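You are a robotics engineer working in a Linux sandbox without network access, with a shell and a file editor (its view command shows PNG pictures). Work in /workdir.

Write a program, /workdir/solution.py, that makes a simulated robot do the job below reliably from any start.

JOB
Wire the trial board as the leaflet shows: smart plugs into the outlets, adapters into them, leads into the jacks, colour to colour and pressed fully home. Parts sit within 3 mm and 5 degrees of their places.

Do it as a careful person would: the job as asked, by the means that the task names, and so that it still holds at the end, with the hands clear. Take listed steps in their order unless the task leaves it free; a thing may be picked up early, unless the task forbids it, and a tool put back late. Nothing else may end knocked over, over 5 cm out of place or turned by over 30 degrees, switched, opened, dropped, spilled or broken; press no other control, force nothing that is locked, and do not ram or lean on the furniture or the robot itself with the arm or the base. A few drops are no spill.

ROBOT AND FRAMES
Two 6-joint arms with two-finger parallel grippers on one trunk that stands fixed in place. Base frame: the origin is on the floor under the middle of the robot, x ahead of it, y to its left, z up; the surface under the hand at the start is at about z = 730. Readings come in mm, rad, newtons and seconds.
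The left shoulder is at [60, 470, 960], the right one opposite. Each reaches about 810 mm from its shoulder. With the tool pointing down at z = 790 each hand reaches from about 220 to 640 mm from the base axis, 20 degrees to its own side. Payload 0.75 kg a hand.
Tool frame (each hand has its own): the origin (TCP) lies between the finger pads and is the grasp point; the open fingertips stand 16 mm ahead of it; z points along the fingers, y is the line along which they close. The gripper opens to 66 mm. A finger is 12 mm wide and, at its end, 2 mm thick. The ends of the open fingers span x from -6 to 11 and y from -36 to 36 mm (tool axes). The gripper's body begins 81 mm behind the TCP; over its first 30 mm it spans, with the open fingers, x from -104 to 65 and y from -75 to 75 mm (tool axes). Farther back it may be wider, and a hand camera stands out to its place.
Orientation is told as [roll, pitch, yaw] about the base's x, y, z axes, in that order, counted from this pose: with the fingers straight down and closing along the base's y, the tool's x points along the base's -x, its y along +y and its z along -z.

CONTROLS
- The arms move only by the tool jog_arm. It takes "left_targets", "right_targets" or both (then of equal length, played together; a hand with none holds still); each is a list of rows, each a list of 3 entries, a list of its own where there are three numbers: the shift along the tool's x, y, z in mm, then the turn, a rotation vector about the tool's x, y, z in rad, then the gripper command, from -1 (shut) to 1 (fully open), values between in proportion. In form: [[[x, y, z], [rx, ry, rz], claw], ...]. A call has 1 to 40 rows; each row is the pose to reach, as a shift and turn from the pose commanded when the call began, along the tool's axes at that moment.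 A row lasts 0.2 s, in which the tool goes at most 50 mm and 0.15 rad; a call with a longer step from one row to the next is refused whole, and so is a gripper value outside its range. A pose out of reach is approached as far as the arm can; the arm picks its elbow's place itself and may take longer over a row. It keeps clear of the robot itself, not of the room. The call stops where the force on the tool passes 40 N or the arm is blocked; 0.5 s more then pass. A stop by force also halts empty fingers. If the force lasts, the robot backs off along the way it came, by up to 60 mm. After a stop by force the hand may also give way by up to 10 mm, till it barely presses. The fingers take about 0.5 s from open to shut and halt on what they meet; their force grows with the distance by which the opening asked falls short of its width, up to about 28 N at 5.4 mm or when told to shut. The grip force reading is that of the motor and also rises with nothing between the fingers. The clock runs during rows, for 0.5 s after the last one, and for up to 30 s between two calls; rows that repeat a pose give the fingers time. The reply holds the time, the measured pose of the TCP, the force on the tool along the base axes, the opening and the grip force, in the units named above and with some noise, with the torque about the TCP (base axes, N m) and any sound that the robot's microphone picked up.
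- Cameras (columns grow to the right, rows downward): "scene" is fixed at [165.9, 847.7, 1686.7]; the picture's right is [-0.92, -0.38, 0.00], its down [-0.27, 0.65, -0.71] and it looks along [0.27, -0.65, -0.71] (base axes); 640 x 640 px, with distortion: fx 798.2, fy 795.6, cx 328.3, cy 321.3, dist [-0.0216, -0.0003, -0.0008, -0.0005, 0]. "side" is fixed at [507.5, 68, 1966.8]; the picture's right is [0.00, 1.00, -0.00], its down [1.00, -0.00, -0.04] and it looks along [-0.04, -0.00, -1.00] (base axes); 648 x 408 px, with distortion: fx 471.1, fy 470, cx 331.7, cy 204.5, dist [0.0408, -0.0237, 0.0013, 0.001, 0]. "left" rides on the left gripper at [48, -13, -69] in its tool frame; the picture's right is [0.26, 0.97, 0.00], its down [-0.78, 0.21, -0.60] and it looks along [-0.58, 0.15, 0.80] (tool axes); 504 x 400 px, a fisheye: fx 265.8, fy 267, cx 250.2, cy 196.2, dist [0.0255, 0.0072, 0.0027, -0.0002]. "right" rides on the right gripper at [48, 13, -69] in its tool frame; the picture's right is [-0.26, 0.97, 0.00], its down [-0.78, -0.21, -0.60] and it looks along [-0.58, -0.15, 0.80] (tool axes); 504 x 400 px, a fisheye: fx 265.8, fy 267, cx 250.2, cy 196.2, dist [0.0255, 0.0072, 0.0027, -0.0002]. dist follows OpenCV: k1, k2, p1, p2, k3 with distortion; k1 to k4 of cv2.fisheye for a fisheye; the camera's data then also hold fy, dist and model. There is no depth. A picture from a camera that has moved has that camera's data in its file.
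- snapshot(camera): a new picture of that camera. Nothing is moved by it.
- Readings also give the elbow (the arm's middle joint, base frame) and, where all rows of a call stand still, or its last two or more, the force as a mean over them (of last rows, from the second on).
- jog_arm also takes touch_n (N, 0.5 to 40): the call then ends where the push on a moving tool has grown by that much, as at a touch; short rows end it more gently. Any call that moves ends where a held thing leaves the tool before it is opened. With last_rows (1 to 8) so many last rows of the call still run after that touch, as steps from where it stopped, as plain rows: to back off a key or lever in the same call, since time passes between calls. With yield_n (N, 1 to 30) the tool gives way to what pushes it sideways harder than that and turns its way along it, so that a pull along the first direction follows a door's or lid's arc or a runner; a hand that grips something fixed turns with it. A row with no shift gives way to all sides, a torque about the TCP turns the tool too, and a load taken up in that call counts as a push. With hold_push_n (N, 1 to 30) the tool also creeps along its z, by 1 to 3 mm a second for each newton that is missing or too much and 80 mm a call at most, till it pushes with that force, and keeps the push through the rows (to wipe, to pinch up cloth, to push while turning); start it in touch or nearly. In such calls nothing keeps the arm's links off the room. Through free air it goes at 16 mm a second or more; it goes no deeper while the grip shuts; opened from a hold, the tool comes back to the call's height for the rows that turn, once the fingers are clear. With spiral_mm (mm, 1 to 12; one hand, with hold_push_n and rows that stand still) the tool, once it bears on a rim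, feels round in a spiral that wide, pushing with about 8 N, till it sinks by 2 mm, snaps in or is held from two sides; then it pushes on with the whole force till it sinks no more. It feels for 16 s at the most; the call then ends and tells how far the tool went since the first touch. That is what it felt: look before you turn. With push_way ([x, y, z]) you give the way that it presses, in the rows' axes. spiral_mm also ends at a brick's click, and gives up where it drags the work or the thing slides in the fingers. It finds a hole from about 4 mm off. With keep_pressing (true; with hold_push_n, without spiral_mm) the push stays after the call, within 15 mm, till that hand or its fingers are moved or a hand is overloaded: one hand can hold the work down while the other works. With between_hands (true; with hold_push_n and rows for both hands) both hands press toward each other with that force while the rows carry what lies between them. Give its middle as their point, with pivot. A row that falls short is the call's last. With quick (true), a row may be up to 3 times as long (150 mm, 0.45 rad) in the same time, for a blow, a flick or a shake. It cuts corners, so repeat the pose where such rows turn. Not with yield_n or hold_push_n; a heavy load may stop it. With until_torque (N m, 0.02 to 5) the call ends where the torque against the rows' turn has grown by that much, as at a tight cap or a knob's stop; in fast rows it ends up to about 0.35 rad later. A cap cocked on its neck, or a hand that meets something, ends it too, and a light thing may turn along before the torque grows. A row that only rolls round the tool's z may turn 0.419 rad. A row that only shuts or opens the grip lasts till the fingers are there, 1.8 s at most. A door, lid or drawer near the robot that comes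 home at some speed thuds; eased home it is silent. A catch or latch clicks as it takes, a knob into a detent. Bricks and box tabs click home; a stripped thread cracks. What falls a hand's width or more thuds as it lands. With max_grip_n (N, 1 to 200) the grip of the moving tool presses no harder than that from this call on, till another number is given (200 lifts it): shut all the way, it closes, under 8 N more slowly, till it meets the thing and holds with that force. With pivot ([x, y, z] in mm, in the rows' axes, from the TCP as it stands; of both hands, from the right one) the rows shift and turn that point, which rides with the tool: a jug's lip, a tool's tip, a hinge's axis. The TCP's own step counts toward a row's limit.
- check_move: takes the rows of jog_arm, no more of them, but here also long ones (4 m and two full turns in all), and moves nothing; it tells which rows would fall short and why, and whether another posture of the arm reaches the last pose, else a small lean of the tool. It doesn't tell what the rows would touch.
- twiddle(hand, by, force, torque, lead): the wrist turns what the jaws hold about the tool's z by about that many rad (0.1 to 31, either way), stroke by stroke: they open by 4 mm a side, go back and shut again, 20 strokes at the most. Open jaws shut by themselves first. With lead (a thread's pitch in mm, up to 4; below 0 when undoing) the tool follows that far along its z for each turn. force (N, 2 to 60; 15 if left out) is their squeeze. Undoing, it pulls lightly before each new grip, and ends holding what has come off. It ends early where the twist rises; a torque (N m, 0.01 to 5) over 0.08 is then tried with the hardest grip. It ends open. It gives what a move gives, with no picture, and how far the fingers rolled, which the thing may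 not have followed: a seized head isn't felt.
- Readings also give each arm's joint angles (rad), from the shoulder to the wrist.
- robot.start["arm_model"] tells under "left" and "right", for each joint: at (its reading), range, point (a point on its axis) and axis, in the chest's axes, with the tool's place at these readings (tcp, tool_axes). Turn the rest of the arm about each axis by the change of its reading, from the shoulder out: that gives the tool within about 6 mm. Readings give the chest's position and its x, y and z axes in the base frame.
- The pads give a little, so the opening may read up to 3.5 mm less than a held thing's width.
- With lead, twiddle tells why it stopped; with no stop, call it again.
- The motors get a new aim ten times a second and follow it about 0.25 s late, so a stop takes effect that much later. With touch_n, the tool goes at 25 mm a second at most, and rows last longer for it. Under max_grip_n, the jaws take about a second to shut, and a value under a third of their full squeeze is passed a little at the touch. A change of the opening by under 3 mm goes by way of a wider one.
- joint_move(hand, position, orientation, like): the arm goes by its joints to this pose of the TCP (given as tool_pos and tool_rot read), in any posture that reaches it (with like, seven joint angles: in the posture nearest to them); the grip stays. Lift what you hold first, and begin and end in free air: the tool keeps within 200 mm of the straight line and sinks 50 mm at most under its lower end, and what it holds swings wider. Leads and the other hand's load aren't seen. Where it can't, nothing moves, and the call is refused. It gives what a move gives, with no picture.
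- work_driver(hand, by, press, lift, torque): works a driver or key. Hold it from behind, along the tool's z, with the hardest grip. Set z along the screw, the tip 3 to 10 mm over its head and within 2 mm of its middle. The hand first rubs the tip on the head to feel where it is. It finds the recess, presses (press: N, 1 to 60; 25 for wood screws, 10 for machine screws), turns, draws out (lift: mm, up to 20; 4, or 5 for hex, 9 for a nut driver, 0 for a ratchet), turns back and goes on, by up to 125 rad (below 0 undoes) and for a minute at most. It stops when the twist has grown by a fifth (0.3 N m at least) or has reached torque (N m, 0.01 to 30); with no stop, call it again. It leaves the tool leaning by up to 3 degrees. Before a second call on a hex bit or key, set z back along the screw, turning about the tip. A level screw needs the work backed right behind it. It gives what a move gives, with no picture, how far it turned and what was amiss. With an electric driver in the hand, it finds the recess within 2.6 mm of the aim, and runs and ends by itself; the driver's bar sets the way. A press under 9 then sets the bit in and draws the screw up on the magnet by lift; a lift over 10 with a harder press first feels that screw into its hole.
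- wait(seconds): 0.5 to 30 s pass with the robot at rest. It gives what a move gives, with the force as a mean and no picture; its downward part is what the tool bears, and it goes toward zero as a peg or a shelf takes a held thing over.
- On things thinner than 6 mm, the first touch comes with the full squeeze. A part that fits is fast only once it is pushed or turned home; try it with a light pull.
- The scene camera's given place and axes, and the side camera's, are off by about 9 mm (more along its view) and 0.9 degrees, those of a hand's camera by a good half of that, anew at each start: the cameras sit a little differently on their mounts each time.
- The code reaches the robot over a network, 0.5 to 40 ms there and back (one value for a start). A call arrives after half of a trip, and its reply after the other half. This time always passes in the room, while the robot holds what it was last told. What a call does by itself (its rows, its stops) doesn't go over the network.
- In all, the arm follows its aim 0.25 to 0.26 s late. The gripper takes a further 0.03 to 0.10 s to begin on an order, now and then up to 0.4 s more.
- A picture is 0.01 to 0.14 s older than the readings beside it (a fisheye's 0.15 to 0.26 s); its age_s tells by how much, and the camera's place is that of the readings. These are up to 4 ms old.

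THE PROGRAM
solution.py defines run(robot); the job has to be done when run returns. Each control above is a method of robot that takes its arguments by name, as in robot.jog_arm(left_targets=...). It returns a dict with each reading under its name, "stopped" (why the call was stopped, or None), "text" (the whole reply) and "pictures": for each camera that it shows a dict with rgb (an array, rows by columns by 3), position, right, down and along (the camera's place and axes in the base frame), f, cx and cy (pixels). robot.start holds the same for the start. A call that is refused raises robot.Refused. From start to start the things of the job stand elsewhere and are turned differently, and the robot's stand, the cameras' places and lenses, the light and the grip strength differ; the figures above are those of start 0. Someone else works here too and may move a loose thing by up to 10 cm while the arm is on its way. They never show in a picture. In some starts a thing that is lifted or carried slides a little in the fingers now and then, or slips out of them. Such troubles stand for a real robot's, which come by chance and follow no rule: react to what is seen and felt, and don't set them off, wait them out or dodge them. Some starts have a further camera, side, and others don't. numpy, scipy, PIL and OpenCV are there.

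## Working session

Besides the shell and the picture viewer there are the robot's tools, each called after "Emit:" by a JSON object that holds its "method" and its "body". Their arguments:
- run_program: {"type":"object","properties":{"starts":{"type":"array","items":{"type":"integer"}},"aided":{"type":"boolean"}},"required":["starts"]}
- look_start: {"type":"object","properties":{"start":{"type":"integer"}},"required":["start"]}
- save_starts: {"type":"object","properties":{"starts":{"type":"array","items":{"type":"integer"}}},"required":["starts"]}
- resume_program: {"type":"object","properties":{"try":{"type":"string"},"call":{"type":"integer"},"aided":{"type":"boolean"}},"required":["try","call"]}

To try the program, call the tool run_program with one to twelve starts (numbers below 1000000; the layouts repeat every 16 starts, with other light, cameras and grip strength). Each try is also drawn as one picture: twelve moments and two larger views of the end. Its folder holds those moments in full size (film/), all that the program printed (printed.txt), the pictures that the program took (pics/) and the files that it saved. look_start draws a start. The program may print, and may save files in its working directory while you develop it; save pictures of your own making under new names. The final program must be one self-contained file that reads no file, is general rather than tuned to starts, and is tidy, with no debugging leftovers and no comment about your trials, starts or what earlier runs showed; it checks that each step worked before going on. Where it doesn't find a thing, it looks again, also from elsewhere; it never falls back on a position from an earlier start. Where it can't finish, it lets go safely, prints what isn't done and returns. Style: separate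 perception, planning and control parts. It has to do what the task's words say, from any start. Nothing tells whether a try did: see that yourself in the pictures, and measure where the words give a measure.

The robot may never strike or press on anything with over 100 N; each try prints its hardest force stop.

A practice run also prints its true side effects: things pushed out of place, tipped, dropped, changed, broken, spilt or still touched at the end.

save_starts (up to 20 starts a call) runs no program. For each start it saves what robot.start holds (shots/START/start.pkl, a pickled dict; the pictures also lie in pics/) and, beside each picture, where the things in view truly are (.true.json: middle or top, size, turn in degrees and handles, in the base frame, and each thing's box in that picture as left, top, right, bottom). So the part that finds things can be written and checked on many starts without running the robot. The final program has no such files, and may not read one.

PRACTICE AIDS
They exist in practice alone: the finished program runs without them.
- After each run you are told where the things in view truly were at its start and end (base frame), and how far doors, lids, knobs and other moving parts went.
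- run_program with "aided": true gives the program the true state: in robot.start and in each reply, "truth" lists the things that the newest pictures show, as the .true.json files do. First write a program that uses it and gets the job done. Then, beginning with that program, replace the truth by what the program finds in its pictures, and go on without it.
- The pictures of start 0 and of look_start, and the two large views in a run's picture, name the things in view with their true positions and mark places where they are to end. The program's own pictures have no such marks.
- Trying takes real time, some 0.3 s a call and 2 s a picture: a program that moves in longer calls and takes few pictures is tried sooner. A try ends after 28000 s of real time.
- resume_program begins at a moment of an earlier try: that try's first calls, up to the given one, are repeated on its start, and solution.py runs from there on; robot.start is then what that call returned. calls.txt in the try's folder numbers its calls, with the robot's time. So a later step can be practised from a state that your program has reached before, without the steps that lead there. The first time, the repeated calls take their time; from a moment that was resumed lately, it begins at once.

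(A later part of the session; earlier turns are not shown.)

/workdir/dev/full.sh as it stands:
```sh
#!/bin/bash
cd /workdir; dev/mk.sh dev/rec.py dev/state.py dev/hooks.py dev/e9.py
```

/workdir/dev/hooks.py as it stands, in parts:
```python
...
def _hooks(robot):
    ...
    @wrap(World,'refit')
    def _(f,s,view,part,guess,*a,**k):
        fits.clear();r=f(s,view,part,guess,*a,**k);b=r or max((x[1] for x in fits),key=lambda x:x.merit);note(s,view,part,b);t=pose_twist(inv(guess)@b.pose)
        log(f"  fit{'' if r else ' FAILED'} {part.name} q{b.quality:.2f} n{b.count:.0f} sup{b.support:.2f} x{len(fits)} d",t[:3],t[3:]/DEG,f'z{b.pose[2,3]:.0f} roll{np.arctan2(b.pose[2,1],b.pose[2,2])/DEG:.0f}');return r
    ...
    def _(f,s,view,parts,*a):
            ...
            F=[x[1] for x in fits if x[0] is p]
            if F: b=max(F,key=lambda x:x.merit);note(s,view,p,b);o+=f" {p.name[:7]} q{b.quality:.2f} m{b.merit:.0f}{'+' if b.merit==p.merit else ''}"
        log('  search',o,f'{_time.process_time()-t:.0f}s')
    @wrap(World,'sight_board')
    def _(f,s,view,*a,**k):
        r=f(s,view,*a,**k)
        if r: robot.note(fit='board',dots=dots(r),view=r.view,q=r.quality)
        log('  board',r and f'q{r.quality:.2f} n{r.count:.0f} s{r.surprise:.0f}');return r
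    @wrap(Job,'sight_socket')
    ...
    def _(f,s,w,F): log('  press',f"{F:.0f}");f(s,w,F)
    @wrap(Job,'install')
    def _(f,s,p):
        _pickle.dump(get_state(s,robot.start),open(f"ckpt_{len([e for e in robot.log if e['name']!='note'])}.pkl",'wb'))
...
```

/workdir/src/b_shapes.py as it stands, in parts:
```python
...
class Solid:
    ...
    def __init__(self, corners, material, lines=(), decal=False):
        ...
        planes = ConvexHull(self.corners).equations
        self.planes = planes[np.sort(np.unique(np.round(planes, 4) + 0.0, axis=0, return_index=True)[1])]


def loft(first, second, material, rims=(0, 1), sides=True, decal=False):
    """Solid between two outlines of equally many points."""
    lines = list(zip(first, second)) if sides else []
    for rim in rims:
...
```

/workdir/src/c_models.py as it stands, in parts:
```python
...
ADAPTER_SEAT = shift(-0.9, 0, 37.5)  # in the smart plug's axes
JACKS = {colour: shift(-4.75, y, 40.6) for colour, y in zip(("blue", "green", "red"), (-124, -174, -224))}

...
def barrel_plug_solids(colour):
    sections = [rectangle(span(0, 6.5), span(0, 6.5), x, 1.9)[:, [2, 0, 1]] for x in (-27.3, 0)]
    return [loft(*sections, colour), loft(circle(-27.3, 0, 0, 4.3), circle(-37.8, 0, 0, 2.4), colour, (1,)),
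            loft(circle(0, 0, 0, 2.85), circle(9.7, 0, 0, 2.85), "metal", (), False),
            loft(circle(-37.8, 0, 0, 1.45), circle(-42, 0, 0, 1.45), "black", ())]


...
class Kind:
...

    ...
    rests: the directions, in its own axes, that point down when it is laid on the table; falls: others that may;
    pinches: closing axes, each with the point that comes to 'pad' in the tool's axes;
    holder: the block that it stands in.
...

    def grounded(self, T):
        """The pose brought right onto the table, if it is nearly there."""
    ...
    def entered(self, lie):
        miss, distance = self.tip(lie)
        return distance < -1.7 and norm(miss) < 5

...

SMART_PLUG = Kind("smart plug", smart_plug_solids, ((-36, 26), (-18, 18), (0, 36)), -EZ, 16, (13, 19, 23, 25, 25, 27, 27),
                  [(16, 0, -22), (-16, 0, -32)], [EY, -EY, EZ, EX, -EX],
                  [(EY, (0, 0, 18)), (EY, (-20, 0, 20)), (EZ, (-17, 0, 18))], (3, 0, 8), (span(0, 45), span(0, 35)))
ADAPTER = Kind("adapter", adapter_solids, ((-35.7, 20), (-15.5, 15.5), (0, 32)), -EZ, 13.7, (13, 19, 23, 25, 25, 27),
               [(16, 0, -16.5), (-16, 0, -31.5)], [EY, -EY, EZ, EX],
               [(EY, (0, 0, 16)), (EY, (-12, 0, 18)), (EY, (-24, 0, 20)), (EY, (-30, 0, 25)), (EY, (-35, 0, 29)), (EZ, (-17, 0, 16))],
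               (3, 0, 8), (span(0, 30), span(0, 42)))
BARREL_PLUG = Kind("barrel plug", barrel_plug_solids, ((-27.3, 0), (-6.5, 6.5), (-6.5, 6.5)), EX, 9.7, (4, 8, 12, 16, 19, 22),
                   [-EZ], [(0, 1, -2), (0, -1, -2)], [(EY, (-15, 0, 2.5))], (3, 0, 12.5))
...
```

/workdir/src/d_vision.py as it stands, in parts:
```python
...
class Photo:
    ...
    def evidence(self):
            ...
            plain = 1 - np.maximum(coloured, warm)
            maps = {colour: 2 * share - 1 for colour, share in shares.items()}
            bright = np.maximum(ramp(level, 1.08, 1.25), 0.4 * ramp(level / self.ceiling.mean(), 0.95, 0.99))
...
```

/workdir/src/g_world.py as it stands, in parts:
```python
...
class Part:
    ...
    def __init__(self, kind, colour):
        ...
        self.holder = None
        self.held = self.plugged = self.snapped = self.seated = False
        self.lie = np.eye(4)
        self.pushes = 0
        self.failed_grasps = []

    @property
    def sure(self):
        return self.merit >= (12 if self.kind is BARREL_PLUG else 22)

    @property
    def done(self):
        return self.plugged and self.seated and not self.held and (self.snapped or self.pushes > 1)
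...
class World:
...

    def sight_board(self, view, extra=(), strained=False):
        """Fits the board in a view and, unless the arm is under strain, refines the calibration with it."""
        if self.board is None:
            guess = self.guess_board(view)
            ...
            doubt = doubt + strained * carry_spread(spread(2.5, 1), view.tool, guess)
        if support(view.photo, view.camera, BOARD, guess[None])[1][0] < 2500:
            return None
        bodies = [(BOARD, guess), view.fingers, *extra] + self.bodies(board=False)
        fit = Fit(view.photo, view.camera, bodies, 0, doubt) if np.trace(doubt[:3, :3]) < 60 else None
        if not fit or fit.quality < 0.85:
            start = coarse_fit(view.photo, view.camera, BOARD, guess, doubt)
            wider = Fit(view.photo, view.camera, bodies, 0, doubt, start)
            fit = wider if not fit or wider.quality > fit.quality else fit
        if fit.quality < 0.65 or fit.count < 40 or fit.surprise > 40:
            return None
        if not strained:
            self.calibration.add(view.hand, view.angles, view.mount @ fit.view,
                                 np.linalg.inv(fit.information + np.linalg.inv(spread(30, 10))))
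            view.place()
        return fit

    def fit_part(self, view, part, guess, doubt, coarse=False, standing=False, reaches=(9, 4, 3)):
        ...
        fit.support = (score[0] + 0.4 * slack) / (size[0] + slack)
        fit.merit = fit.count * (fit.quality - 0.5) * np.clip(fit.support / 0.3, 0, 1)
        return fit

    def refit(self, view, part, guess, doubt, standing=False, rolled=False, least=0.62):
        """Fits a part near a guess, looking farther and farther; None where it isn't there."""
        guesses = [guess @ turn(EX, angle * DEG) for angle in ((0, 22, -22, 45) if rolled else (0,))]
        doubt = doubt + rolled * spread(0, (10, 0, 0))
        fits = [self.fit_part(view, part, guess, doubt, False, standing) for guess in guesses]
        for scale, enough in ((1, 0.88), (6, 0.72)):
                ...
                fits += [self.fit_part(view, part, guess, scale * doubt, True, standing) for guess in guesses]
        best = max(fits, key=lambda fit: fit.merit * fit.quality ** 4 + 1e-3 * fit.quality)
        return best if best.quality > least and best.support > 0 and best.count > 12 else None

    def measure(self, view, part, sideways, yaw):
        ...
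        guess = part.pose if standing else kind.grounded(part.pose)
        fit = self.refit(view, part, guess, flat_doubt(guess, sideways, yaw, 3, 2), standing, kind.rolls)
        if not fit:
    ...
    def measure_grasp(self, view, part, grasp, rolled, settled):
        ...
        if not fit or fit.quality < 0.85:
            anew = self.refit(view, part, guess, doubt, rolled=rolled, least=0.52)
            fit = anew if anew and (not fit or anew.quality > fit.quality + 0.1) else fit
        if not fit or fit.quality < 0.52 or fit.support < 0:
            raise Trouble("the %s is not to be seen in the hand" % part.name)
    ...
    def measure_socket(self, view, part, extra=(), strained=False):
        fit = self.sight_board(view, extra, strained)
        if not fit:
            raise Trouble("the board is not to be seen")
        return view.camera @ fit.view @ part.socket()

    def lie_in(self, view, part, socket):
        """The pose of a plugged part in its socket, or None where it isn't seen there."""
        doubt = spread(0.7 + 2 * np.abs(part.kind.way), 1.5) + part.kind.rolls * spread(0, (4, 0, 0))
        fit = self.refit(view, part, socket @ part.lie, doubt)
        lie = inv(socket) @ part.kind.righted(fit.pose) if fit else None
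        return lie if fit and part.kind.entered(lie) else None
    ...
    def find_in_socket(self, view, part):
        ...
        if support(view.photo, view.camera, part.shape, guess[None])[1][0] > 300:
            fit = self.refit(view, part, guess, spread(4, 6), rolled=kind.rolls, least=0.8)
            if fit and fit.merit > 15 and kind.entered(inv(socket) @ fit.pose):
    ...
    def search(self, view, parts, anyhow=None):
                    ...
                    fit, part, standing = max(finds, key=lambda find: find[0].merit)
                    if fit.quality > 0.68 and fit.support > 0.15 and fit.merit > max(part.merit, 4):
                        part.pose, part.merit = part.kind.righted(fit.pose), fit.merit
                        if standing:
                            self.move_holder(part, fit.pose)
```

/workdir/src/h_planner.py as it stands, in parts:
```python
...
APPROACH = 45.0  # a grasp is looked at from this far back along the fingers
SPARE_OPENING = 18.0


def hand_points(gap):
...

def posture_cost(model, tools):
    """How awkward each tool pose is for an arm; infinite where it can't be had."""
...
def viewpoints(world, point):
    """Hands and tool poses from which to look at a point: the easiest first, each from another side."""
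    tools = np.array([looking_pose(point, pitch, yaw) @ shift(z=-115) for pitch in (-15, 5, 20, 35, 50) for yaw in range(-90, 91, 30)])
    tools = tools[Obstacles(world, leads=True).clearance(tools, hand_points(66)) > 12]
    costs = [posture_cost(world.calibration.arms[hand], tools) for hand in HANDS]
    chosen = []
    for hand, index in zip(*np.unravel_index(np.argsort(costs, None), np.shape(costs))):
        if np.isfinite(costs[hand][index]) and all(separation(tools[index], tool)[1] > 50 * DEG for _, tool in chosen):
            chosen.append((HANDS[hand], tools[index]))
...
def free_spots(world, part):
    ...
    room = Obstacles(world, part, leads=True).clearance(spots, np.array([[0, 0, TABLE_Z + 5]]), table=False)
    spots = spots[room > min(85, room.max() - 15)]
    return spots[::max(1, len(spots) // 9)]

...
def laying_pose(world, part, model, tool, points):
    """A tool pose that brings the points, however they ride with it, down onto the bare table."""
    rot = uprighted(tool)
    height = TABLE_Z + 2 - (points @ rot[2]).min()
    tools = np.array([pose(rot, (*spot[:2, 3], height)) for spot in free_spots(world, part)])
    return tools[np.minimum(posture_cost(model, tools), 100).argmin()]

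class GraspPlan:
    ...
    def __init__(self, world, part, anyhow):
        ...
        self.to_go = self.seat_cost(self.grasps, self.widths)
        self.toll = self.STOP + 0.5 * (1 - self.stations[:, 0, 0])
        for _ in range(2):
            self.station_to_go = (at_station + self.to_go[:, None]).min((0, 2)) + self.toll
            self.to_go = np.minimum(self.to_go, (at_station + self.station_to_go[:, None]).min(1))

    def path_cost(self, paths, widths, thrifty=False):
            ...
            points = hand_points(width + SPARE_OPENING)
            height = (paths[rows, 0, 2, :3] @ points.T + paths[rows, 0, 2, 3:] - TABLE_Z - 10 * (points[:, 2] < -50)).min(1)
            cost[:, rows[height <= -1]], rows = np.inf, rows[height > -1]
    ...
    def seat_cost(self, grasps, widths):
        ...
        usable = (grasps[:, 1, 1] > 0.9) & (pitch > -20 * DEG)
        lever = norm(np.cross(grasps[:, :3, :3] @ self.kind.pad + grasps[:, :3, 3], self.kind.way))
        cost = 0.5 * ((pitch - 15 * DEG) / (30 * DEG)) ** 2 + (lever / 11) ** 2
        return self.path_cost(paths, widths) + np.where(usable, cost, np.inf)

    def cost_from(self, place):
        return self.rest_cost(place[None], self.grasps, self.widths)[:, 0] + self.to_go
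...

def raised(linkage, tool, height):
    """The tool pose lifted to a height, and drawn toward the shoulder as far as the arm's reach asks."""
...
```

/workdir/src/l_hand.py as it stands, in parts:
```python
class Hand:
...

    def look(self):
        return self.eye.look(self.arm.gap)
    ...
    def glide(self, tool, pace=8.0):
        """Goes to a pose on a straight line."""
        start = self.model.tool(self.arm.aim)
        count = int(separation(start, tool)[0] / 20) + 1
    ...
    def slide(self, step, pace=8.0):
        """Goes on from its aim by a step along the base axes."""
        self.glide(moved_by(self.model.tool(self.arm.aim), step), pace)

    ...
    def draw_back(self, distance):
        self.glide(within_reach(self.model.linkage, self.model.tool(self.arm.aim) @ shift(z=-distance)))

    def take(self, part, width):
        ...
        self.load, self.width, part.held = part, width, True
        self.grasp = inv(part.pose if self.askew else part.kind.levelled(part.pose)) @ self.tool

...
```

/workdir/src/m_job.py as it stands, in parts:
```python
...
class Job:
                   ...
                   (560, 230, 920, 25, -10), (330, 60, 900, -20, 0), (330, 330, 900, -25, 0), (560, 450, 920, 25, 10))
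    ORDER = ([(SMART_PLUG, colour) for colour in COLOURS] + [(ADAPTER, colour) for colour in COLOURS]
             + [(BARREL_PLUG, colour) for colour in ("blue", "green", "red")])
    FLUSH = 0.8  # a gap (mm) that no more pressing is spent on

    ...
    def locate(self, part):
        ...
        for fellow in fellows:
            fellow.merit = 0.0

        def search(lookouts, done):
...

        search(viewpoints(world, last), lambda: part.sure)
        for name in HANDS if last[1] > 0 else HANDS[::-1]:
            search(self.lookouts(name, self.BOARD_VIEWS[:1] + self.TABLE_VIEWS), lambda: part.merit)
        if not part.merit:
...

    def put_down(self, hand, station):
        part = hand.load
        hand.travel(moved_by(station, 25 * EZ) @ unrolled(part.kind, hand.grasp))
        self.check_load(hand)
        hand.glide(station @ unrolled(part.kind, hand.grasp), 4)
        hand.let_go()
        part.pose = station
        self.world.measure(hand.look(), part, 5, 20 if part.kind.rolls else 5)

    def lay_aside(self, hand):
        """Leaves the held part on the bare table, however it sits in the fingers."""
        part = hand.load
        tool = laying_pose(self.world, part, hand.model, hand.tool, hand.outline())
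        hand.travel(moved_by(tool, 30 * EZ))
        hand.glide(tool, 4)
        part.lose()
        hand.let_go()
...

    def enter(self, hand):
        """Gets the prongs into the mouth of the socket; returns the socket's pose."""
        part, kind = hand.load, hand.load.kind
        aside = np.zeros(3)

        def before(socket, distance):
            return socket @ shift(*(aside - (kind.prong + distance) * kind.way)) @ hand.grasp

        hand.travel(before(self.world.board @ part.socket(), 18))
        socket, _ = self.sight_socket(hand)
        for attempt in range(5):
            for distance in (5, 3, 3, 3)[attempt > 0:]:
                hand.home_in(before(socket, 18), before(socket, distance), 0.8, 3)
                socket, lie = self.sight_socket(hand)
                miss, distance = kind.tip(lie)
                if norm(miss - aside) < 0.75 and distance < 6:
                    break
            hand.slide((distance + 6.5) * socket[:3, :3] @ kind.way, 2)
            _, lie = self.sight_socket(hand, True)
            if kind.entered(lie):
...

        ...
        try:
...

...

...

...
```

```bash
cd /workdir && mkdir -p bak && cp -r src bak/src_016 && cat > /tmp/e.py <<'E'
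exec(open('/workdir/dev/ed.py').read())
edit('src/b_shapes.py',
('''return_index=True)[1])]

''','''return_index=True)[1])]

    def placed(self, T):
        return Solid(apply(T, self.corners), MATERIALS[self.material], [apply(T, np.array(line)) for line in self.lines], self.decal)

'''))
edit('src/c_models.py',
('shift(-4.75, y, 40.6)','shift(-4.75, y, 41.3)'),
('''    sections = [rectangle(span(0, 6.5), span(0, 6.5), x, 1.9)[:, [2, 0, 1]] for x in (-27.3, 0)]
    return [loft(*sections, colour), loft(circle(-27.3, 0, 0, 4.3), circle(-37.8, 0, 0, 2.4), colour, (1,)),
            loft(circle(0, 0, 0, 2.85), circle(9.7, 0, 0, 2.85), "metal", (), False),
            loft(circle(-37.8, 0, 0, 1.45), circle(-42, 0, 0, 1.45), "black", ())]''',
'''    sections = [rectangle(span(0, 6.32), span(0, 6.32), x, 1.9)[:, [2, 0, 1]] for x in (-26.75, 0)]
    return [loft(*sections, colour), loft(circle(-26.75, 0, 0, 4.2), circle(-37, 0, 0, 2.35), colour, (1,)),
            loft(circle(0, 0, 0, 2.8), circle(9.5, 0, 0, 2.8), "metal", (1,)),
            loft(circle(-37, 0, 0, 1.45), circle(-42, 0, 0, 1.45), "black", ())]'''),
('''    pinches: closing axes, each with the point that comes to 'pad' in the tool's axes;''',
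'''    pinches: closing axes, each with the point that comes to 'pad' in the tool's axes, the best for pushing first;'''),
('''    def grounded(self, T):''','''    def turned(self, T, axis, degrees):
        """The pose turned about the case's middle by each of the angles."""
        return [T @ shift(*self.middle) @ turn(axis, angle * DEG) @ shift(*-self.middle) for angle in degrees]

    def rollings(self, T):
        return self.turned(T, EX, (0, 22, -22, 45)) if self.rolls else [T]

    def lookalikes(self, T):
        """Poses that are easily taken for this one."""
        if self.rolls:
            return self.turned(T, EY, (-18, 18))
        return (self.turned(T, EX, (90, 180, 270))
                + self.turned(self.turned(T, EZ, (180,))[0], EX, (0, 90, 180, 270)))

    def grounded(self, T):'''),
('distance < -1.7 and','distance < -2.5 and'),
('(13, 19, 23, 25, 25, 27, 27)','(13, 19, 23, 24, 24, 25)'),
('(13, 19, 23, 25, 25, 27)','(13, 19, 22, 24, 24)'),
('[(EY, (0, 0, 18)), (EY, (-20, 0, 20))','[(EY, (4, 0, 18)), (EY, (-4, 0, 18)), (EY, (-20, 0, 20))'),
('''[(EY, (0, 0, 16)), (EY, (-12, 0, 18)), (EY, (-24, 0, 20)), (EY, (-30, 0, 25)), (EY, (-35, 0, 29)), (EZ, (-17, 0, 16))],
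               (3, 0, 8),''','''[(EY, (4, 0, 16)), (EY, (-3, 0, 17)), (EY, (-12, 0, 18)), (EY, (-24, 0, 20)), (EY, (-30, 0, 25)),
                (EY, (-35, 0, 29)), (EZ, (-17, 0, 16))], (3, 0, 8),'''),
('((-27.3, 0), (-6.5, 6.5), (-6.5, 6.5)), EX, 9.7,','((-26.75, 0), span(0, 6.5), span(0, 6.5)), EX, 9.5,'))
edit('src/d_vision.py',
('maps = {colour: 2 * share - 1 for colour, share in shares.items()}','maps = {colour: share - (1 - share) * ramp(level, 0.0, 0.25) for colour, share in shares.items()}'))
edit('src/g_world.py',
('self.held = self.plugged = self.snapped = self.seated = False\n        self.lie','self.held = self.plugged = self.snapped = self.seated = False\n        self.in_the_way = False\n        self.lie'),
('''    def sight_board(self, view, extra=(), strained=False):
        """Fits the board in a view and, unless the arm is under strain, refines the calibration with it."""
        if self.board is None:''','''    def fit_board(self, view, plugs=(), extra=(), strained=False):
        """Fits the board, as one piece with these plugs; None where too little of it is seen."""
        shape = Shape(BOARD.solids + [s.placed(p.socket() @ p.lie) for p in plugs for s in p.shape.solids], 2.5) if plugs else BOARD
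        if self.board is None:'''),
('''        if support(view.photo, view.camera, BOARD, guess[None])[1][0] < 2500:
            return None
        bodies = [(BOARD, guess), view.fingers, *extra] + self.bodies(board=False)''','''        if support(view.photo, view.camera, shape, guess[None])[1][0] < 2500:
            return None
        bodies = [(shape, guess), view.fingers, *extra] + self.bodies(plugs, board=False)'''),
('start = coarse_fit(view.photo, view.camera, BOARD, guess, doubt)','start = coarse_fit(view.photo, view.camera, shape, guess, doubt)'),
('''        if fit.quality < 0.65 or fit.count < 40 or fit.surprise > 40:
            return None
        if not strained:
            self.calibration.add(view.hand, view.angles, view.mount @ fit.view,
                                 np.linalg.inv(fit.information + np.linalg.inv(spread(30, 10))))
            view.place()
        return fit
''','''        return None if fit.quality < 0.65 or fit.count < 40 or fit.surprise > 40 else fit

    def sight_board(self, view, extra=(), strained=False):
        """Fits the board and, unless the arm is under strain, refines the calibration; the parts keep their places by the board."""
        fit, former = self.fit_board(view, (), extra, strained), self.board
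        if fit and not strained:
            self.calibration.add(view.hand, view.angles, view.mount @ fit.view,
                                 np.linalg.inv(fit.information + np.linalg.inv(spread(30, 10))))
            view.place()
            for part in self.parts if former is not None else []:
                part.pose, part.holder = (T if T is None else self.board @ inv(former) @ T for T in (part.pose, part.holder))
        return fit
'''),
('np.clip(fit.support / 0.3, 0, 1)\n','np.clip((fit.support + 0.15) / 0.45, 0, 1)\n        fit.rank = fit.merit * fit.quality ** 4 + 1e-3 * fit.quality\n'),
('''    def refit(self, view, part, guess, doubt, standing=False, rolled=False, least=0.62):
        """Fits a part near a guess, looking farther and farther; None where it isn't there."""
        guesses = [guess @ turn(EX, angle * DEG) for angle in ((0, 22, -22, 45) if rolled else (0,))]
        doubt = doubt + rolled * spread(0, (10, 0, 0))
''','''    def refit(self, view, part, guesses, doubt, standing=False, wary=False, least=0.62):
        """Fits a part near some guesses, looking farther and farther; None where it isn't there."""
        doubt = doubt + (len(guesses) > 1) * spread(0, (10, 0, 0))
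'''),
('''        best = max(fits, key=lambda fit: fit.merit * fit.quality ** 4 + 1e-3 * fit.quality)
        return best if best.quality > least and best.support > 0 and best.count > 12 else None
''','''        best = max(fits, key=lambda fit: fit.rank)
        if wary and best.quality < (0.97 if part.kind.rolls else 0.88):
            others = [self.fit_part(view, part, guess, doubt if part.kind.rolls else spread(3, 4), not part.kind.rolls)
                      for guess in part.kind.lookalikes(best.pose)]
            best = max([best] + [fit for fit in others if fit.quality > best.quality + 0.03], key=lambda fit: fit.rank)
        return best if best.quality > least and best.merit > 0 and best.count > 12 else None
'''),
('''fit = self.refit(view, part, guess, flat_doubt(guess, sideways, yaw, 3, 2), standing, kind.rolls)''',
'''fit = self.refit(view, part, kind.rollings(guess), flat_doubt(guess, sideways, yaw), standing, not standing)'''),
('''            anew = self.refit(view, part, guess, doubt, rolled=rolled, least=0.52)''',
'''            anew = self.refit(view, part, part.kind.rollings(guess) if rolled else [guess], doubt, wary=not settled, least=0.52)'''),
('fit.quality < 0.52 or fit.support < 0:','fit.quality < 0.52 or fit.merit <= 0:'),
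('''        fit = self.sight_board(view, extra, strained)
        if not fit:
            raise Trouble("the board is not to be seen")
        return view.camera @ fit.view @ part.socket()
''','''        """The socket's pose: from the board, from the plugs that hide it, or else from the calibration."""
        fit = self.sight_board(view, extra, strained)
        if not fit or fit.count < 70:
            fit = self.fit_board(view, [other for other in self.parts if other.done and other is not part], extra, strained) or fit
        return (view.camera @ fit.view if fit else self.board) @ part.socket()
'''),
('''spread(0, (4, 0, 0))
        fit = self.refit(view, part, socket @ part.lie, doubt)
''','''spread(0, (4, 0, 0))
        fit = self.refit(view, part, part.kind.rollings(socket @ part.lie), doubt)
'''),
('fit = self.refit(view, part, guess, spread(4, 6), rolled=kind.rolls, least=0.8)','fit = self.refit(view, part, kind.rollings(guess), spread(4, 6), least=0.8)'),
('''                    if fit.quality > 0.68 and fit.support > 0.15 and fit.merit > max(part.merit, 4):
                        part.pose, part.merit = part.kind.righted(fit.pose), fit.merit
''','''                    whole = view.photo.lens.contains(view.photo.lens.project(apply(fit.view, part.kind.outline))).mean()
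                    merit = fit.merit * max(whole, 0.5) ** 3
                    if fit.quality > 0.68 and fit.support > 0.15 and merit > max(part.merit, 3):
                        part.pose, part.merit = part.kind.righted(fit.pose), merit
'''))

edit('src/h_planner.py',
('''SPARE_OPENING = 18.0
''','''SPARE_OPENING = 18.0
LANES = {"blue": -80.0, "red": 0.0, "green": 80.0}  # where the barrel plugs wait with their leads uncrossed
'''),
('''def posture_cost(''','''def squared(kind, grasp):
    """The grasp as it is once the pads have turned the part flat against them and centred it."""
    axis = max((side * axis for axis, _ in kind.pinches for side in (1, -1)), key=lambda axis: axis @ grasp[:3, 1])
    z = unit(np.cross(grasp[:3, 0], axis))
    rot, point = np.column_stack([np.cross(axis, z), axis, z]), apply(grasp, kind.pad)
    return pose(rot, point - (point - kind.middle) @ axis * axis - rot @ kind.pad)


def heights(poses, points):
    """For each pose: how far above the table each of the points rides."""
    return poses[:, 2, :3] @ points.T + poses[:, 2, 3:] - TABLE_Z


def posture_cost('''),
('''    """Hands and tool poses from which to look at a point: the easiest first, each from another side."""
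    tools = np.array([looking_pose(point, pitch, yaw) @ shift(z=-115) for pitch in (-15, 5, 20, 35, 50) for yaw in range(-90, 91, 30)])''',
'''    """Hands and tool poses from which to look aslant at a point: the easiest first, each from another side."""
    tools = np.array([looking_pose(point, pitch, yaw) @ shift(z=-115) for pitch in (5, 20, 35, 50) for yaw in range(-90, 91, 30)])'''),
('costs = [posture_cost(world.calibration.arms[hand], tools) for hand in HANDS]','costs = [posture_cost(world.calibration.arms[hand], tools) + (tools[:, 2, 2] < -0.98) for hand in HANDS]'),
('all(separation(tools[index], tool)[1] > 50 * DEG for _, tool in chosen)','all(norm(tools[index, :3, 2] - tool[:3, 2]) > 0.33 for _, tool in chosen)'),
('''    spots = spots[room > min(85, room.max() - 15)]
    return spots[::max(1, len(spots) // 9)]''','''    spots = spots[room > min(50 if part.kind.rolls else 85, room.max() - 15)]
    if part.kind.rolls:
        return spots[np.argsort(norm(spots[:, :2, 3] - (310, LANES[part.colour])))[:9]]
    return spots[::max(1, len(spots) // 9)]'''),
('''    rot = uprighted(tool)
    height = TABLE_Z + 2 - (points @ rot[2]).min()
    tools = np.array([pose(rot, (*spot[:2, 3], height)) for spot in free_spots(world, part)])
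    return tools[np.minimum(posture_cost(model, tools), 100).argmin()]''',
'''    upright = pose(uprighted(tool))[None]
    poses = headed(moved_by(upright, (2 - heights(upright, points).min()) * EZ), range(0, 360, 30))
    tools = (free_spots(world, part)[:, None] @ poses).reshape(-1, 4, 4)
    return tools[(posture_cost(model, tools) - 0.3 * tools[:, :3, 1] @ tool[:3, 1]).argmin()]'''),
('''        self.toll = self.STOP + 0.5 * (1 - self.stations[:, 0, 0])
        for _ in range(2):
            self.station_to_go = (at_station + self.to_go[:, None]).min((0, 2)) + self.toll
            self.to_go = np.minimum(self.to_go, (at_station + self.station_to_go[:, None]).min(1))
''','''        off_lane = self.kind.rolls * (self.stations[:, 1, 3] - LANES[part.colour])
        self.toll = self.STOP + 0.5 * (1 - self.stations[:, 0, 0]) + (off_lane / 35) ** 2
        for _ in range(2):
            self.station_to_go = (at_station + self.to_go[:, None]).min((0, 2)) + self.toll
            self.by_station = (at_station + self.station_to_go[:, None]).min(1)
            self.to_go = np.minimum(self.to_go, self.by_station)
'''),
('height = (paths[rows, 0, 2, :3] @ points.T + paths[rows, 0, 2, 3:] - TABLE_Z - 10 * (points[:, 2] < -50)).min(1)','height = (heights(paths[rows, 0], points) - 10 * (points[:, 2] < -50)).min(1)'),
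('@ self.kind.pad + grasps[:, :3, 3], self.kind.way))','@ self.kind.pad + grasps[:, :3, 3] - self.kind.pinches[0][1], self.kind.way))'),
('(lever / 11) ** 2','(lever / 13) ** 2'))
s=open('src/h_planner.py').read()
a=s.index('    def cost_from(self, place):');b=s.index('def raised(')
s=s[:a]+'''    def cost_from(self, place, to_go):
        return self.rest_cost(place[None], self.grasps, self.widths)[:, 0] + to_go

    def cheapest(self, cost, grasps, widths):
        """The hand, grasp and width of the least cost, shunning what has failed before."""
        for name, failed in self.part.failed_grasps:
            cost[HANDS.index(name)] += 1.5 * (norm((grasps - failed)[:, :3, :3].reshape(-1, 9)) < 0.25)
        hand, grasp = np.unravel_index(cost.argmin(), cost.shape)
        if not np.isfinite(cost[hand, grasp]):
            raise Trouble("no way to grasp the " + self.part.name)
        return HANDS[hand], grasps[grasp], widths[grasp]

    def pick(self, place):
        """The hand, grasp and width with which to take the part from this place."""
        self.obstacles = Obstacles(self.world, self.part)
        if self.part.plugged:
            cost = self.seat_cost(self.grasps, self.widths)
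        else:
            cost = self.cost_from(self.kind.levelled(place), self.by_station if self.part.in_the_way else self.to_go)
        return self.cheapest(cost, self.grasps, self.widths)

    def snatch(self, place):
        """Like pick, for a part in a tight spot: any grasp, if need be askew, that gets it out of there."""
        place, kind = self.kind.levelled(place), self.kind
        upright = (place @ self.grasps)[:, 2, 2] < -0.4
        leans, twists, lifts = (grid.ravel() for grid in np.meshgrid((0, 12, -12, 24, -24), (0, 20, -20, 40, -40), (0, 2.5, 5)))
        changes = np.array([shift(*kind.pad) @ turn(EZ, twist * DEG) @ turn(EX, lean * DEG) @ shift(*-kind.pad) @ shift(z=-lift)
                            for lean, twist, lift in zip(leans, twists, lifts)])
        grasps, widths = (self.grasps[upright, None] @ changes).reshape(-1, 4, 4), np.repeat(self.widths[upright], len(changes))
        cost = np.tile((leans / 20) ** 2 + (twists / 30) ** 2 + lifts / 5, upright.sum())
        for width in np.unique(widths):
            points = hand_points(width + SPARE_OPENING) @ grasps[widths == width, :3, :3].swapaxes(1, 2) + grasps[widths == width, None, :3, 3]
            inside = ((points > kind.case[0] - 2) & (points < kind.case[1] + 2)).all(-1).any(-1)
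            cost[np.flatnonzero(widths == width)[inside]] = np.inf
        grasps, widths, cost = (array[np.isfinite(cost)] for array in (grasps, widths, cost))
        return self.cheapest(self.rest_cost(place[None], grasps, widths)[:, 0] + cost, grasps, widths)

    def next_stop(self, hand, grasp, width):
        """Where to put down the part that is held so, or None where it can go straight into its socket."""
        self.obstacles = Obstacles(self.world, self.part)
        row, grasps, widths = HANDS.index(hand), grasp[None], np.array([width])
        sunk = -heights(self.stations @ grasp, hand_points(width + SPARE_OPENING)).min(1)
        stops = moved_by(self.stations, np.clip(sunk, 0, 6)[:, None] * EZ)
        leaving = self.rest_cost(stops, grasps, widths)[row, :, 0] + np.maximum(sunk, 0) / 3
        likely = np.argsort(leaving + self.station_to_go)[:12]
        by_station = [leaving[i] + self.toll[i] + self.cost_from(self.stations[i], self.to_go).min() for i in likely]
        direct = np.inf if self.part.in_the_way else self.seat_cost(grasps, widths)[row, 0]
        if not np.isfinite(min(direct, *by_station)):
            raise Trouble("no way to put down the " + self.part.name)
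        return None if direct < min(by_station) + 1 else stops[likely[np.argmin(by_station)]]


'''+s[b:]
open('src/h_planner.py','w').write(s)

edit('src/l_hand.py',
('''    def look(self):''','''    @property
    def level_grasp(self):
        return unrolled(self.load.kind, self.grasp)

    def look(self):'''),
('self.grasp = inv(part.pose if self.askew else part.kind.levelled(part.pose)) @ self.tool','self.grasp = squared(part.kind, inv(part.kind.levelled(part.pose)) @ self.tool)'))

s=open('src/m_job.py').read()
a=s.index('    def put_down(');b=s.index('    def lay_aside(')
s=s[:a]+'''    def put_down(self, hand, station):
        part = hand.load
        hand.travel(moved_by(station, 25 * EZ) @ hand.level_grasp)
        self.check_load(hand)
        hand.glide(station @ hand.level_grasp, 4)
        hand.let_go()
        part.pose, part.in_the_way = station, False
        if part.kind.rolls:  # its lead may flick it round
            part.lose()
            self.world.search(hand.look(), [part], part)
        else:
            self.world.measure(hand.look(), part, 5, 5)

'''+s[b:]
a=s.index('    def enter(');b=s.index('    def check_seat(')
s=s[:a]+'''    def enter(self, hand):
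        """Gets the prongs into the mouth of the socket, trying round it if need be; returns the socket's pose."""
        part, kind = hand.load, hand.load.kind
        asides = np.insert(self.TRIALS, np.abs(kind.way).argmax(), 0, 1)

        def before(socket, distance, aside=asides[0]):
            return socket @ shift(*(aside - (kind.prong + distance) * kind.way)) @ hand.level_grasp

        hand.travel(before(self.world.board @ part.socket(), 18))
        socket, _ = self.sight_socket(hand)
        way = socket[:3, :3] @ kind.way
        for aside in asides:
            for distance in (5, 3, 3, 3):
                hand.home_in(before(socket, 18, aside), before(socket, distance, aside), 0.8, 3)
                socket, lie = self.sight_socket(hand)
                miss, distance = kind.tip(lie)
                if norm(miss - aside) < 0.75 and 1 < distance < 6:
                    break
            hand.slide((distance + 6.5) * way, 2)
            lie = self.sight_socket(hand, True)[1]
            if not kind.entered(lie):
                hand.press(hand.aim, way, kind.forces[0])
                lie = self.sight_socket(hand, True)[1]
            if kind.entered(lie):
                part.plugged, part.lie = True, lie
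                return socket
            hand.glide(before(socket, 18), 5)
            self.check_load(hand, settled=False)
        raise Trouble("the %s does not enter its socket" % part.name)

    def press_home(self, hand, socket):
        """Pushes harder and harder, against the part's lean, till it has snapped in and lies flush or sticks askew."""
        part, kind, grasp = hand.load, hand.load.kind, hand.level_grasp
        way, snaps = socket[:3, :3] @ kind.way, hand.arm.snaps
        lean, boost = np.zeros(3), 0.0
        part.pushes += 1
        try:
            for count, force in enumerate(kind.forces):
                former_gap, snapped = kind.gap(part.lie), part.snapped or hand.arm.snaps > snaps
                slant = np.eye(3) if kind.rolls else rot_exp(-4 * lean)
                hand.press(socket @ pose(rot_exp(lean)) @ grasp, socket[:3, :3] @ slant @ kind.way, force + boost)
                part.lie = self.sight_socket(hand, True)[1]
                gap, tilt = kind.gap(part.lie), rot_log(kind.levelled(part.lie)[:3, :3])
                stuck = former_gap - gap < 0.25
                if (snapped or hand.arm.snaps > snaps) and gap < self.FLUSH:
                    break
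                if stuck and (snapped and kind.seated(part.lie) or count > 2 and norm(tilt) > 2 * DEG):
                    break
                lean = np.clip(lean - 0.7 * tilt, -3 * DEG, 3 * DEG)
                if not kind.rolls:
                    boost = np.clip(boost + 0.7 * (force + 2 - hand.arm.force[2]), -5, 10)
            hand.press(socket @ part.lie @ hand.grasp, way, 0)
        finally:
            part.snapped |= hand.arm.snaps > snaps

'''+s[b:]
a=s.index('    def plan(');b=s.index('    def inspect(')
s=s[:a]+'''    def plan(self, part, *questions):
        """Puts each question to the plain plan, then to the one that may turn the part any way, till there is an answer."""
        for question in questions:
            for anyhow in (False, True):
                if (part, anyhow) not in self.plans:
                    self.plans[part, anyhow] = GraspPlan(self.world, part, anyhow)
                try:
                    return question(self.plans[part, anyhow])
                except Trouble as trouble:
                    refusal = trouble
        raise refusal

    def holder_of(self, part):
        return next((hand for hand in self.hands.values() if hand.load is part), None)

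    def carry(self, hand):
        """Takes the held part to its socket, or to a place where it can be gripped anew."""
        part, station = hand.load, None
        if not part.plugged:
            station = self.plan(part, lambda plan: plan.next_stop(hand.name, hand.level_grasp, hand.width))
        if part.kind is ADAPTER and not part.plugged:
            for tool in lead_detour(self.world, part, hand.tool)[:None if station is None else -1]:
                hand.travel(within_reach(hand.model.linkage, tool))
        if station is None:
            self.insert(hand)
        else:
            self.put_down(hand, station)

    def advance(self, part):
        """Takes a part one step toward its socket."""
        hand, place = self.holder_of(part), self.world.place_of(part)
        if hand:
            self.carry(hand)
        elif not (part.sure or part.located):
            self.locate(part)
        else:
            try:
                choice = self.plan(part, lambda plan: plan.pick(place), lambda plan: plan.snatch(place))
            except Trouble:
                part.lose()
                raise Missing("there is no way to grasp the " + part.name)
            self.pick(part, *choice)

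    def recover(self, part, trouble, again):
        """Brings the hands into a known state after a step has gone wrong, maybe not for the first time."""
        hand, blocked = self.holder_of(part), isinstance(trouble, Blocked)
        if hand and part.plugged:
            if not blocked:
                hand.press(hand.tool, self.world.board[:3, :3] @ part.kind.way, 0)
            hand.let_go()
            self.check_seat(hand, part)
        elif hand:
            hand.arm.grip(0)
            if not hand.gripping:
                part.lose()
                hand.let_go()
            elif again or not blocked:
                self.lay_aside(hand)
        elif blocked:
            if not part.plugged:
                part.lose()
            for hand in self.hands.values():
                if hand.tool[2, 3] < 880:
                    hand.draw_back(30)

    def pursue(self, part, reached, steps):
        """Goes on with a part, getting over what goes wrong, till the aim is reached or out of reach."""
        dead_ends = failures = part.pushes = 0
        self.plans.clear()
        for _ in range(steps):
            if reached() or dead_ends > 3 or part.pushes > 4:
                break
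            try:
                self.advance(part)
                failures = 0
            except Trouble as trouble:
                print(trouble)
                dead_ends += isinstance(trouble, Missing)
                failures += 1
                try:
                    self.recover(part, trouble, failures > 1)
                except Trouble as further:
                    print(further)

    def install(self, part):
        self.pursue(part, lambda: part.done, 36)
        if not part.done:
            raise Trouble("the %s could not be plugged in" % part.name)

    def clear_away(self, barrel):
        """Lays an adapter's barrel plug in its lane before the next lead can come to lie on it."""
        barrel.lose()
        barrel.in_the_way = True
        self.pursue(barrel, lambda: not barrel.in_the_way, 12)
        barrel.in_the_way = False
        if barrel.held:
            self.lay_aside(self.holder_of(barrel))

'''+s[b:]
open('src/m_job.py','w').write(s)
edit('src/m_job.py',
('''    ORDER = ([(SMART_PLUG, colour) for colour in COLOURS] + [(ADAPTER, colour) for colour in COLOURS]
             + [(BARREL_PLUG, colour) for colour in ("blue", "green", "red")])
''','''    TRIALS = np.array([(0, 0), (0, 0), (0, -1.3), (0, 1.3), (1.4, 0), (-1.4, 0)])  # aims (mm) across a socket's mouth
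'''),
('''            for kind, colour in self.ORDER:
                part, barrel = self.world.part(kind, colour), self.world.part(BARREL_PLUG, colour)
                if not part.done:
                    self.install(part)
                    if kind is ADAPTER and not barrel.plugged:
                        barrel.lose()
''','''            for part in self.world.parts:
                barrel = self.world.part(BARREL_PLUG, part.colour)
                if not part.done:
                    self.install(part)
                    if part.kind is ADAPTER and not barrel.plugged:
                        self.clear_away(barrel)
'''),
('''            fellow.merit = 0.0
''','''            fellow.lose()
'''),
('''lambda: part.sure)
        self.plans.clear()''','''lambda: part.sure)
        part.located = True
        self.plans.clear()'''),
('''        tool = laying_pose(self.world, part, hand.model, hand.tool, hand.outline())
''','''        tool = laying_pose(self.world, part, hand.model, hand.tool, hand.outline())
        if hand.tool[2, 3] < 850:
            hand.draw_back(15)
'''))
edit('src/g_world.py',
('self.in_the_way = False\n','self.located = self.in_the_way = False\n'),
('''        self.plugged = self.snapped = self.seated = False
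        self.merit''','''        self.plugged = self.snapped = self.seated = self.located = False
        self.merit'''))
edit('src/l_hand.py',
('''    @property
    def gripping(self):''','''    @property
    def aim(self):
        return self.model.tool(self.arm.aim)

    @property
    def gripping(self):'''),
('start = self.model.tool(self.arm.aim)','start = self.aim'),
('moved_by(self.model.tool(self.arm.aim), step)','moved_by(self.aim, step)'),
('self.model.tool(self.arm.aim) @ shift(z=-distance)','self.aim @ shift(z=-distance)'))
edit('dev/hooks.py',
("def _(f,s,view,part,guess,*a,**k):\n        fits.clear();r=f(s,view,part,guess,*a,**k);","def _(f,s,view,part,guesses,*a,**k):\n        fits.clear();guess=guesses[0];r=f(s,view,part,guesses,*a,**k);"),
("@wrap(World,'sight_board')\n    def _(f,s,view,*a,**k):\n        r=f(s,view,*a,**k)","@wrap(World,'fit_board')\n    def _(f,s,view,*a,**k):\n        r=f(s,view,*a,**k)"),
("log('  board',r","log('  board'+'+'*bool(a[0]),r"),
("{'+' if b.merit==p.merit else ''}","={p.merit:.0f}"),
("    @wrap(Job,'install')\n    def _(f,s,p):","    traced(GraspPlan,'snatch',lambda s,p:'')\n    @wrap(Job,'install')\n    def _(f,s,p):"))
E
python3 /tmp/e.py 2>&1 | tail -3; grep -n '^COLOURS' src/*.py; dev/full.sh; cat dev/t4.py dev/t6.py | head -50
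```

```text
src/b_shapes.py:5:COLOURS = ("blue", "red", "green")
2283 solution.py
exec(open('dev/lib.py').read())
def ypr(T):
    z=T[:3,2];return f"{np.degrees(np.arccos(-z[2])):.0f}"
for n in map(int,sys.argv[1:]):
    s=pickle.load(open(f'shots/{n}/start.pkl','rb'));W=World(s);W.calibration.board=shift(502,130 if n==1 else 30,730);T={}
    for f in glob.glob(f'shots/{n}/pics/*.true.json'):
        for t in json.load(open(f))['things']:T[t['name']]=t
    for p in W.parts:
        if p.name not in T: continue
        t=T[p.name];k=p.kind;R=turn(EZ,(t['yaw']+(-90 if k is BARREL_PLUG else 90))*DEG)
        p.pose=shift(*t['centre'][:2],0)@R@(shift(-k.middle[0],0,751) if k.holder else k.rests[0]);p.holder=p.pose if k.holder else None
    print('start',n)
    for p in W.parts:
        if p.pose is None: continue
        t=time.time();o=p.name[:9]
        try:
            G=GraspPlan(W,p,False);place=p.pose;cnt=0
            while place is not None and (cnt:=cnt+1)<4:
                h,g,w=G.pick(place);o+=f" {h[0]} p{np.degrees(np.arctan2(g[0,2],-g[2,2])):.0f} x{(g@np.r_[p.kind.pad,1])[0]:.0f}{'' if g[1,1]>.9 else '*'} tilt{ypr(place@g)} sp{G.models[HANDS.index(h)].linkage.spare_reach(place@g):.0f}"
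                place=G.next_stop(h,g,w)
                if place is not None:o+=f" ->[{place[0,3]:.0f},{place[1,3]:.0f} y{heading(place)/DEG:.0f} x^{np.degrees(np.arcsin(place[2,0])):.0f} tilt{ypr(place@g)}]"
            o+=f" seat sp{G.models[HANDS.index(h)].linkage.spare_reach(W.board@p.socket()@g):.0f}"
        except Trouble as e:o+=str(e)
        print('  ',o,round(time.time()-t,1));p.plugged=True
exec(open('dev/lib.py').read())
def world_of(n):
    s=pickle.load(open(f'shots/{n}/start.pkl','rb'));W=World(s);W.calibration.board=shift(502,130 if n==1 else 30,730);T={}
    for f in glob.glob(f'shots/{n}/pics/*.true.json'):
        for t in json.load(open(f))['things']:T[t['name']]=t
    for p in W.parts:
        if p.name not in T: continue
        t=T[p.name];k=p.kind;R=turn(EZ,(t['yaw']+(-90 if k is BARREL_PLUG else 90))*DEG)
        p.pose=shift(*t['centre'][:2],0)@R@(shift(-k.middle[0],0,751) if k.holder else k.rests[0]);p.holder=p.pose if k.holder else None
    return W
```

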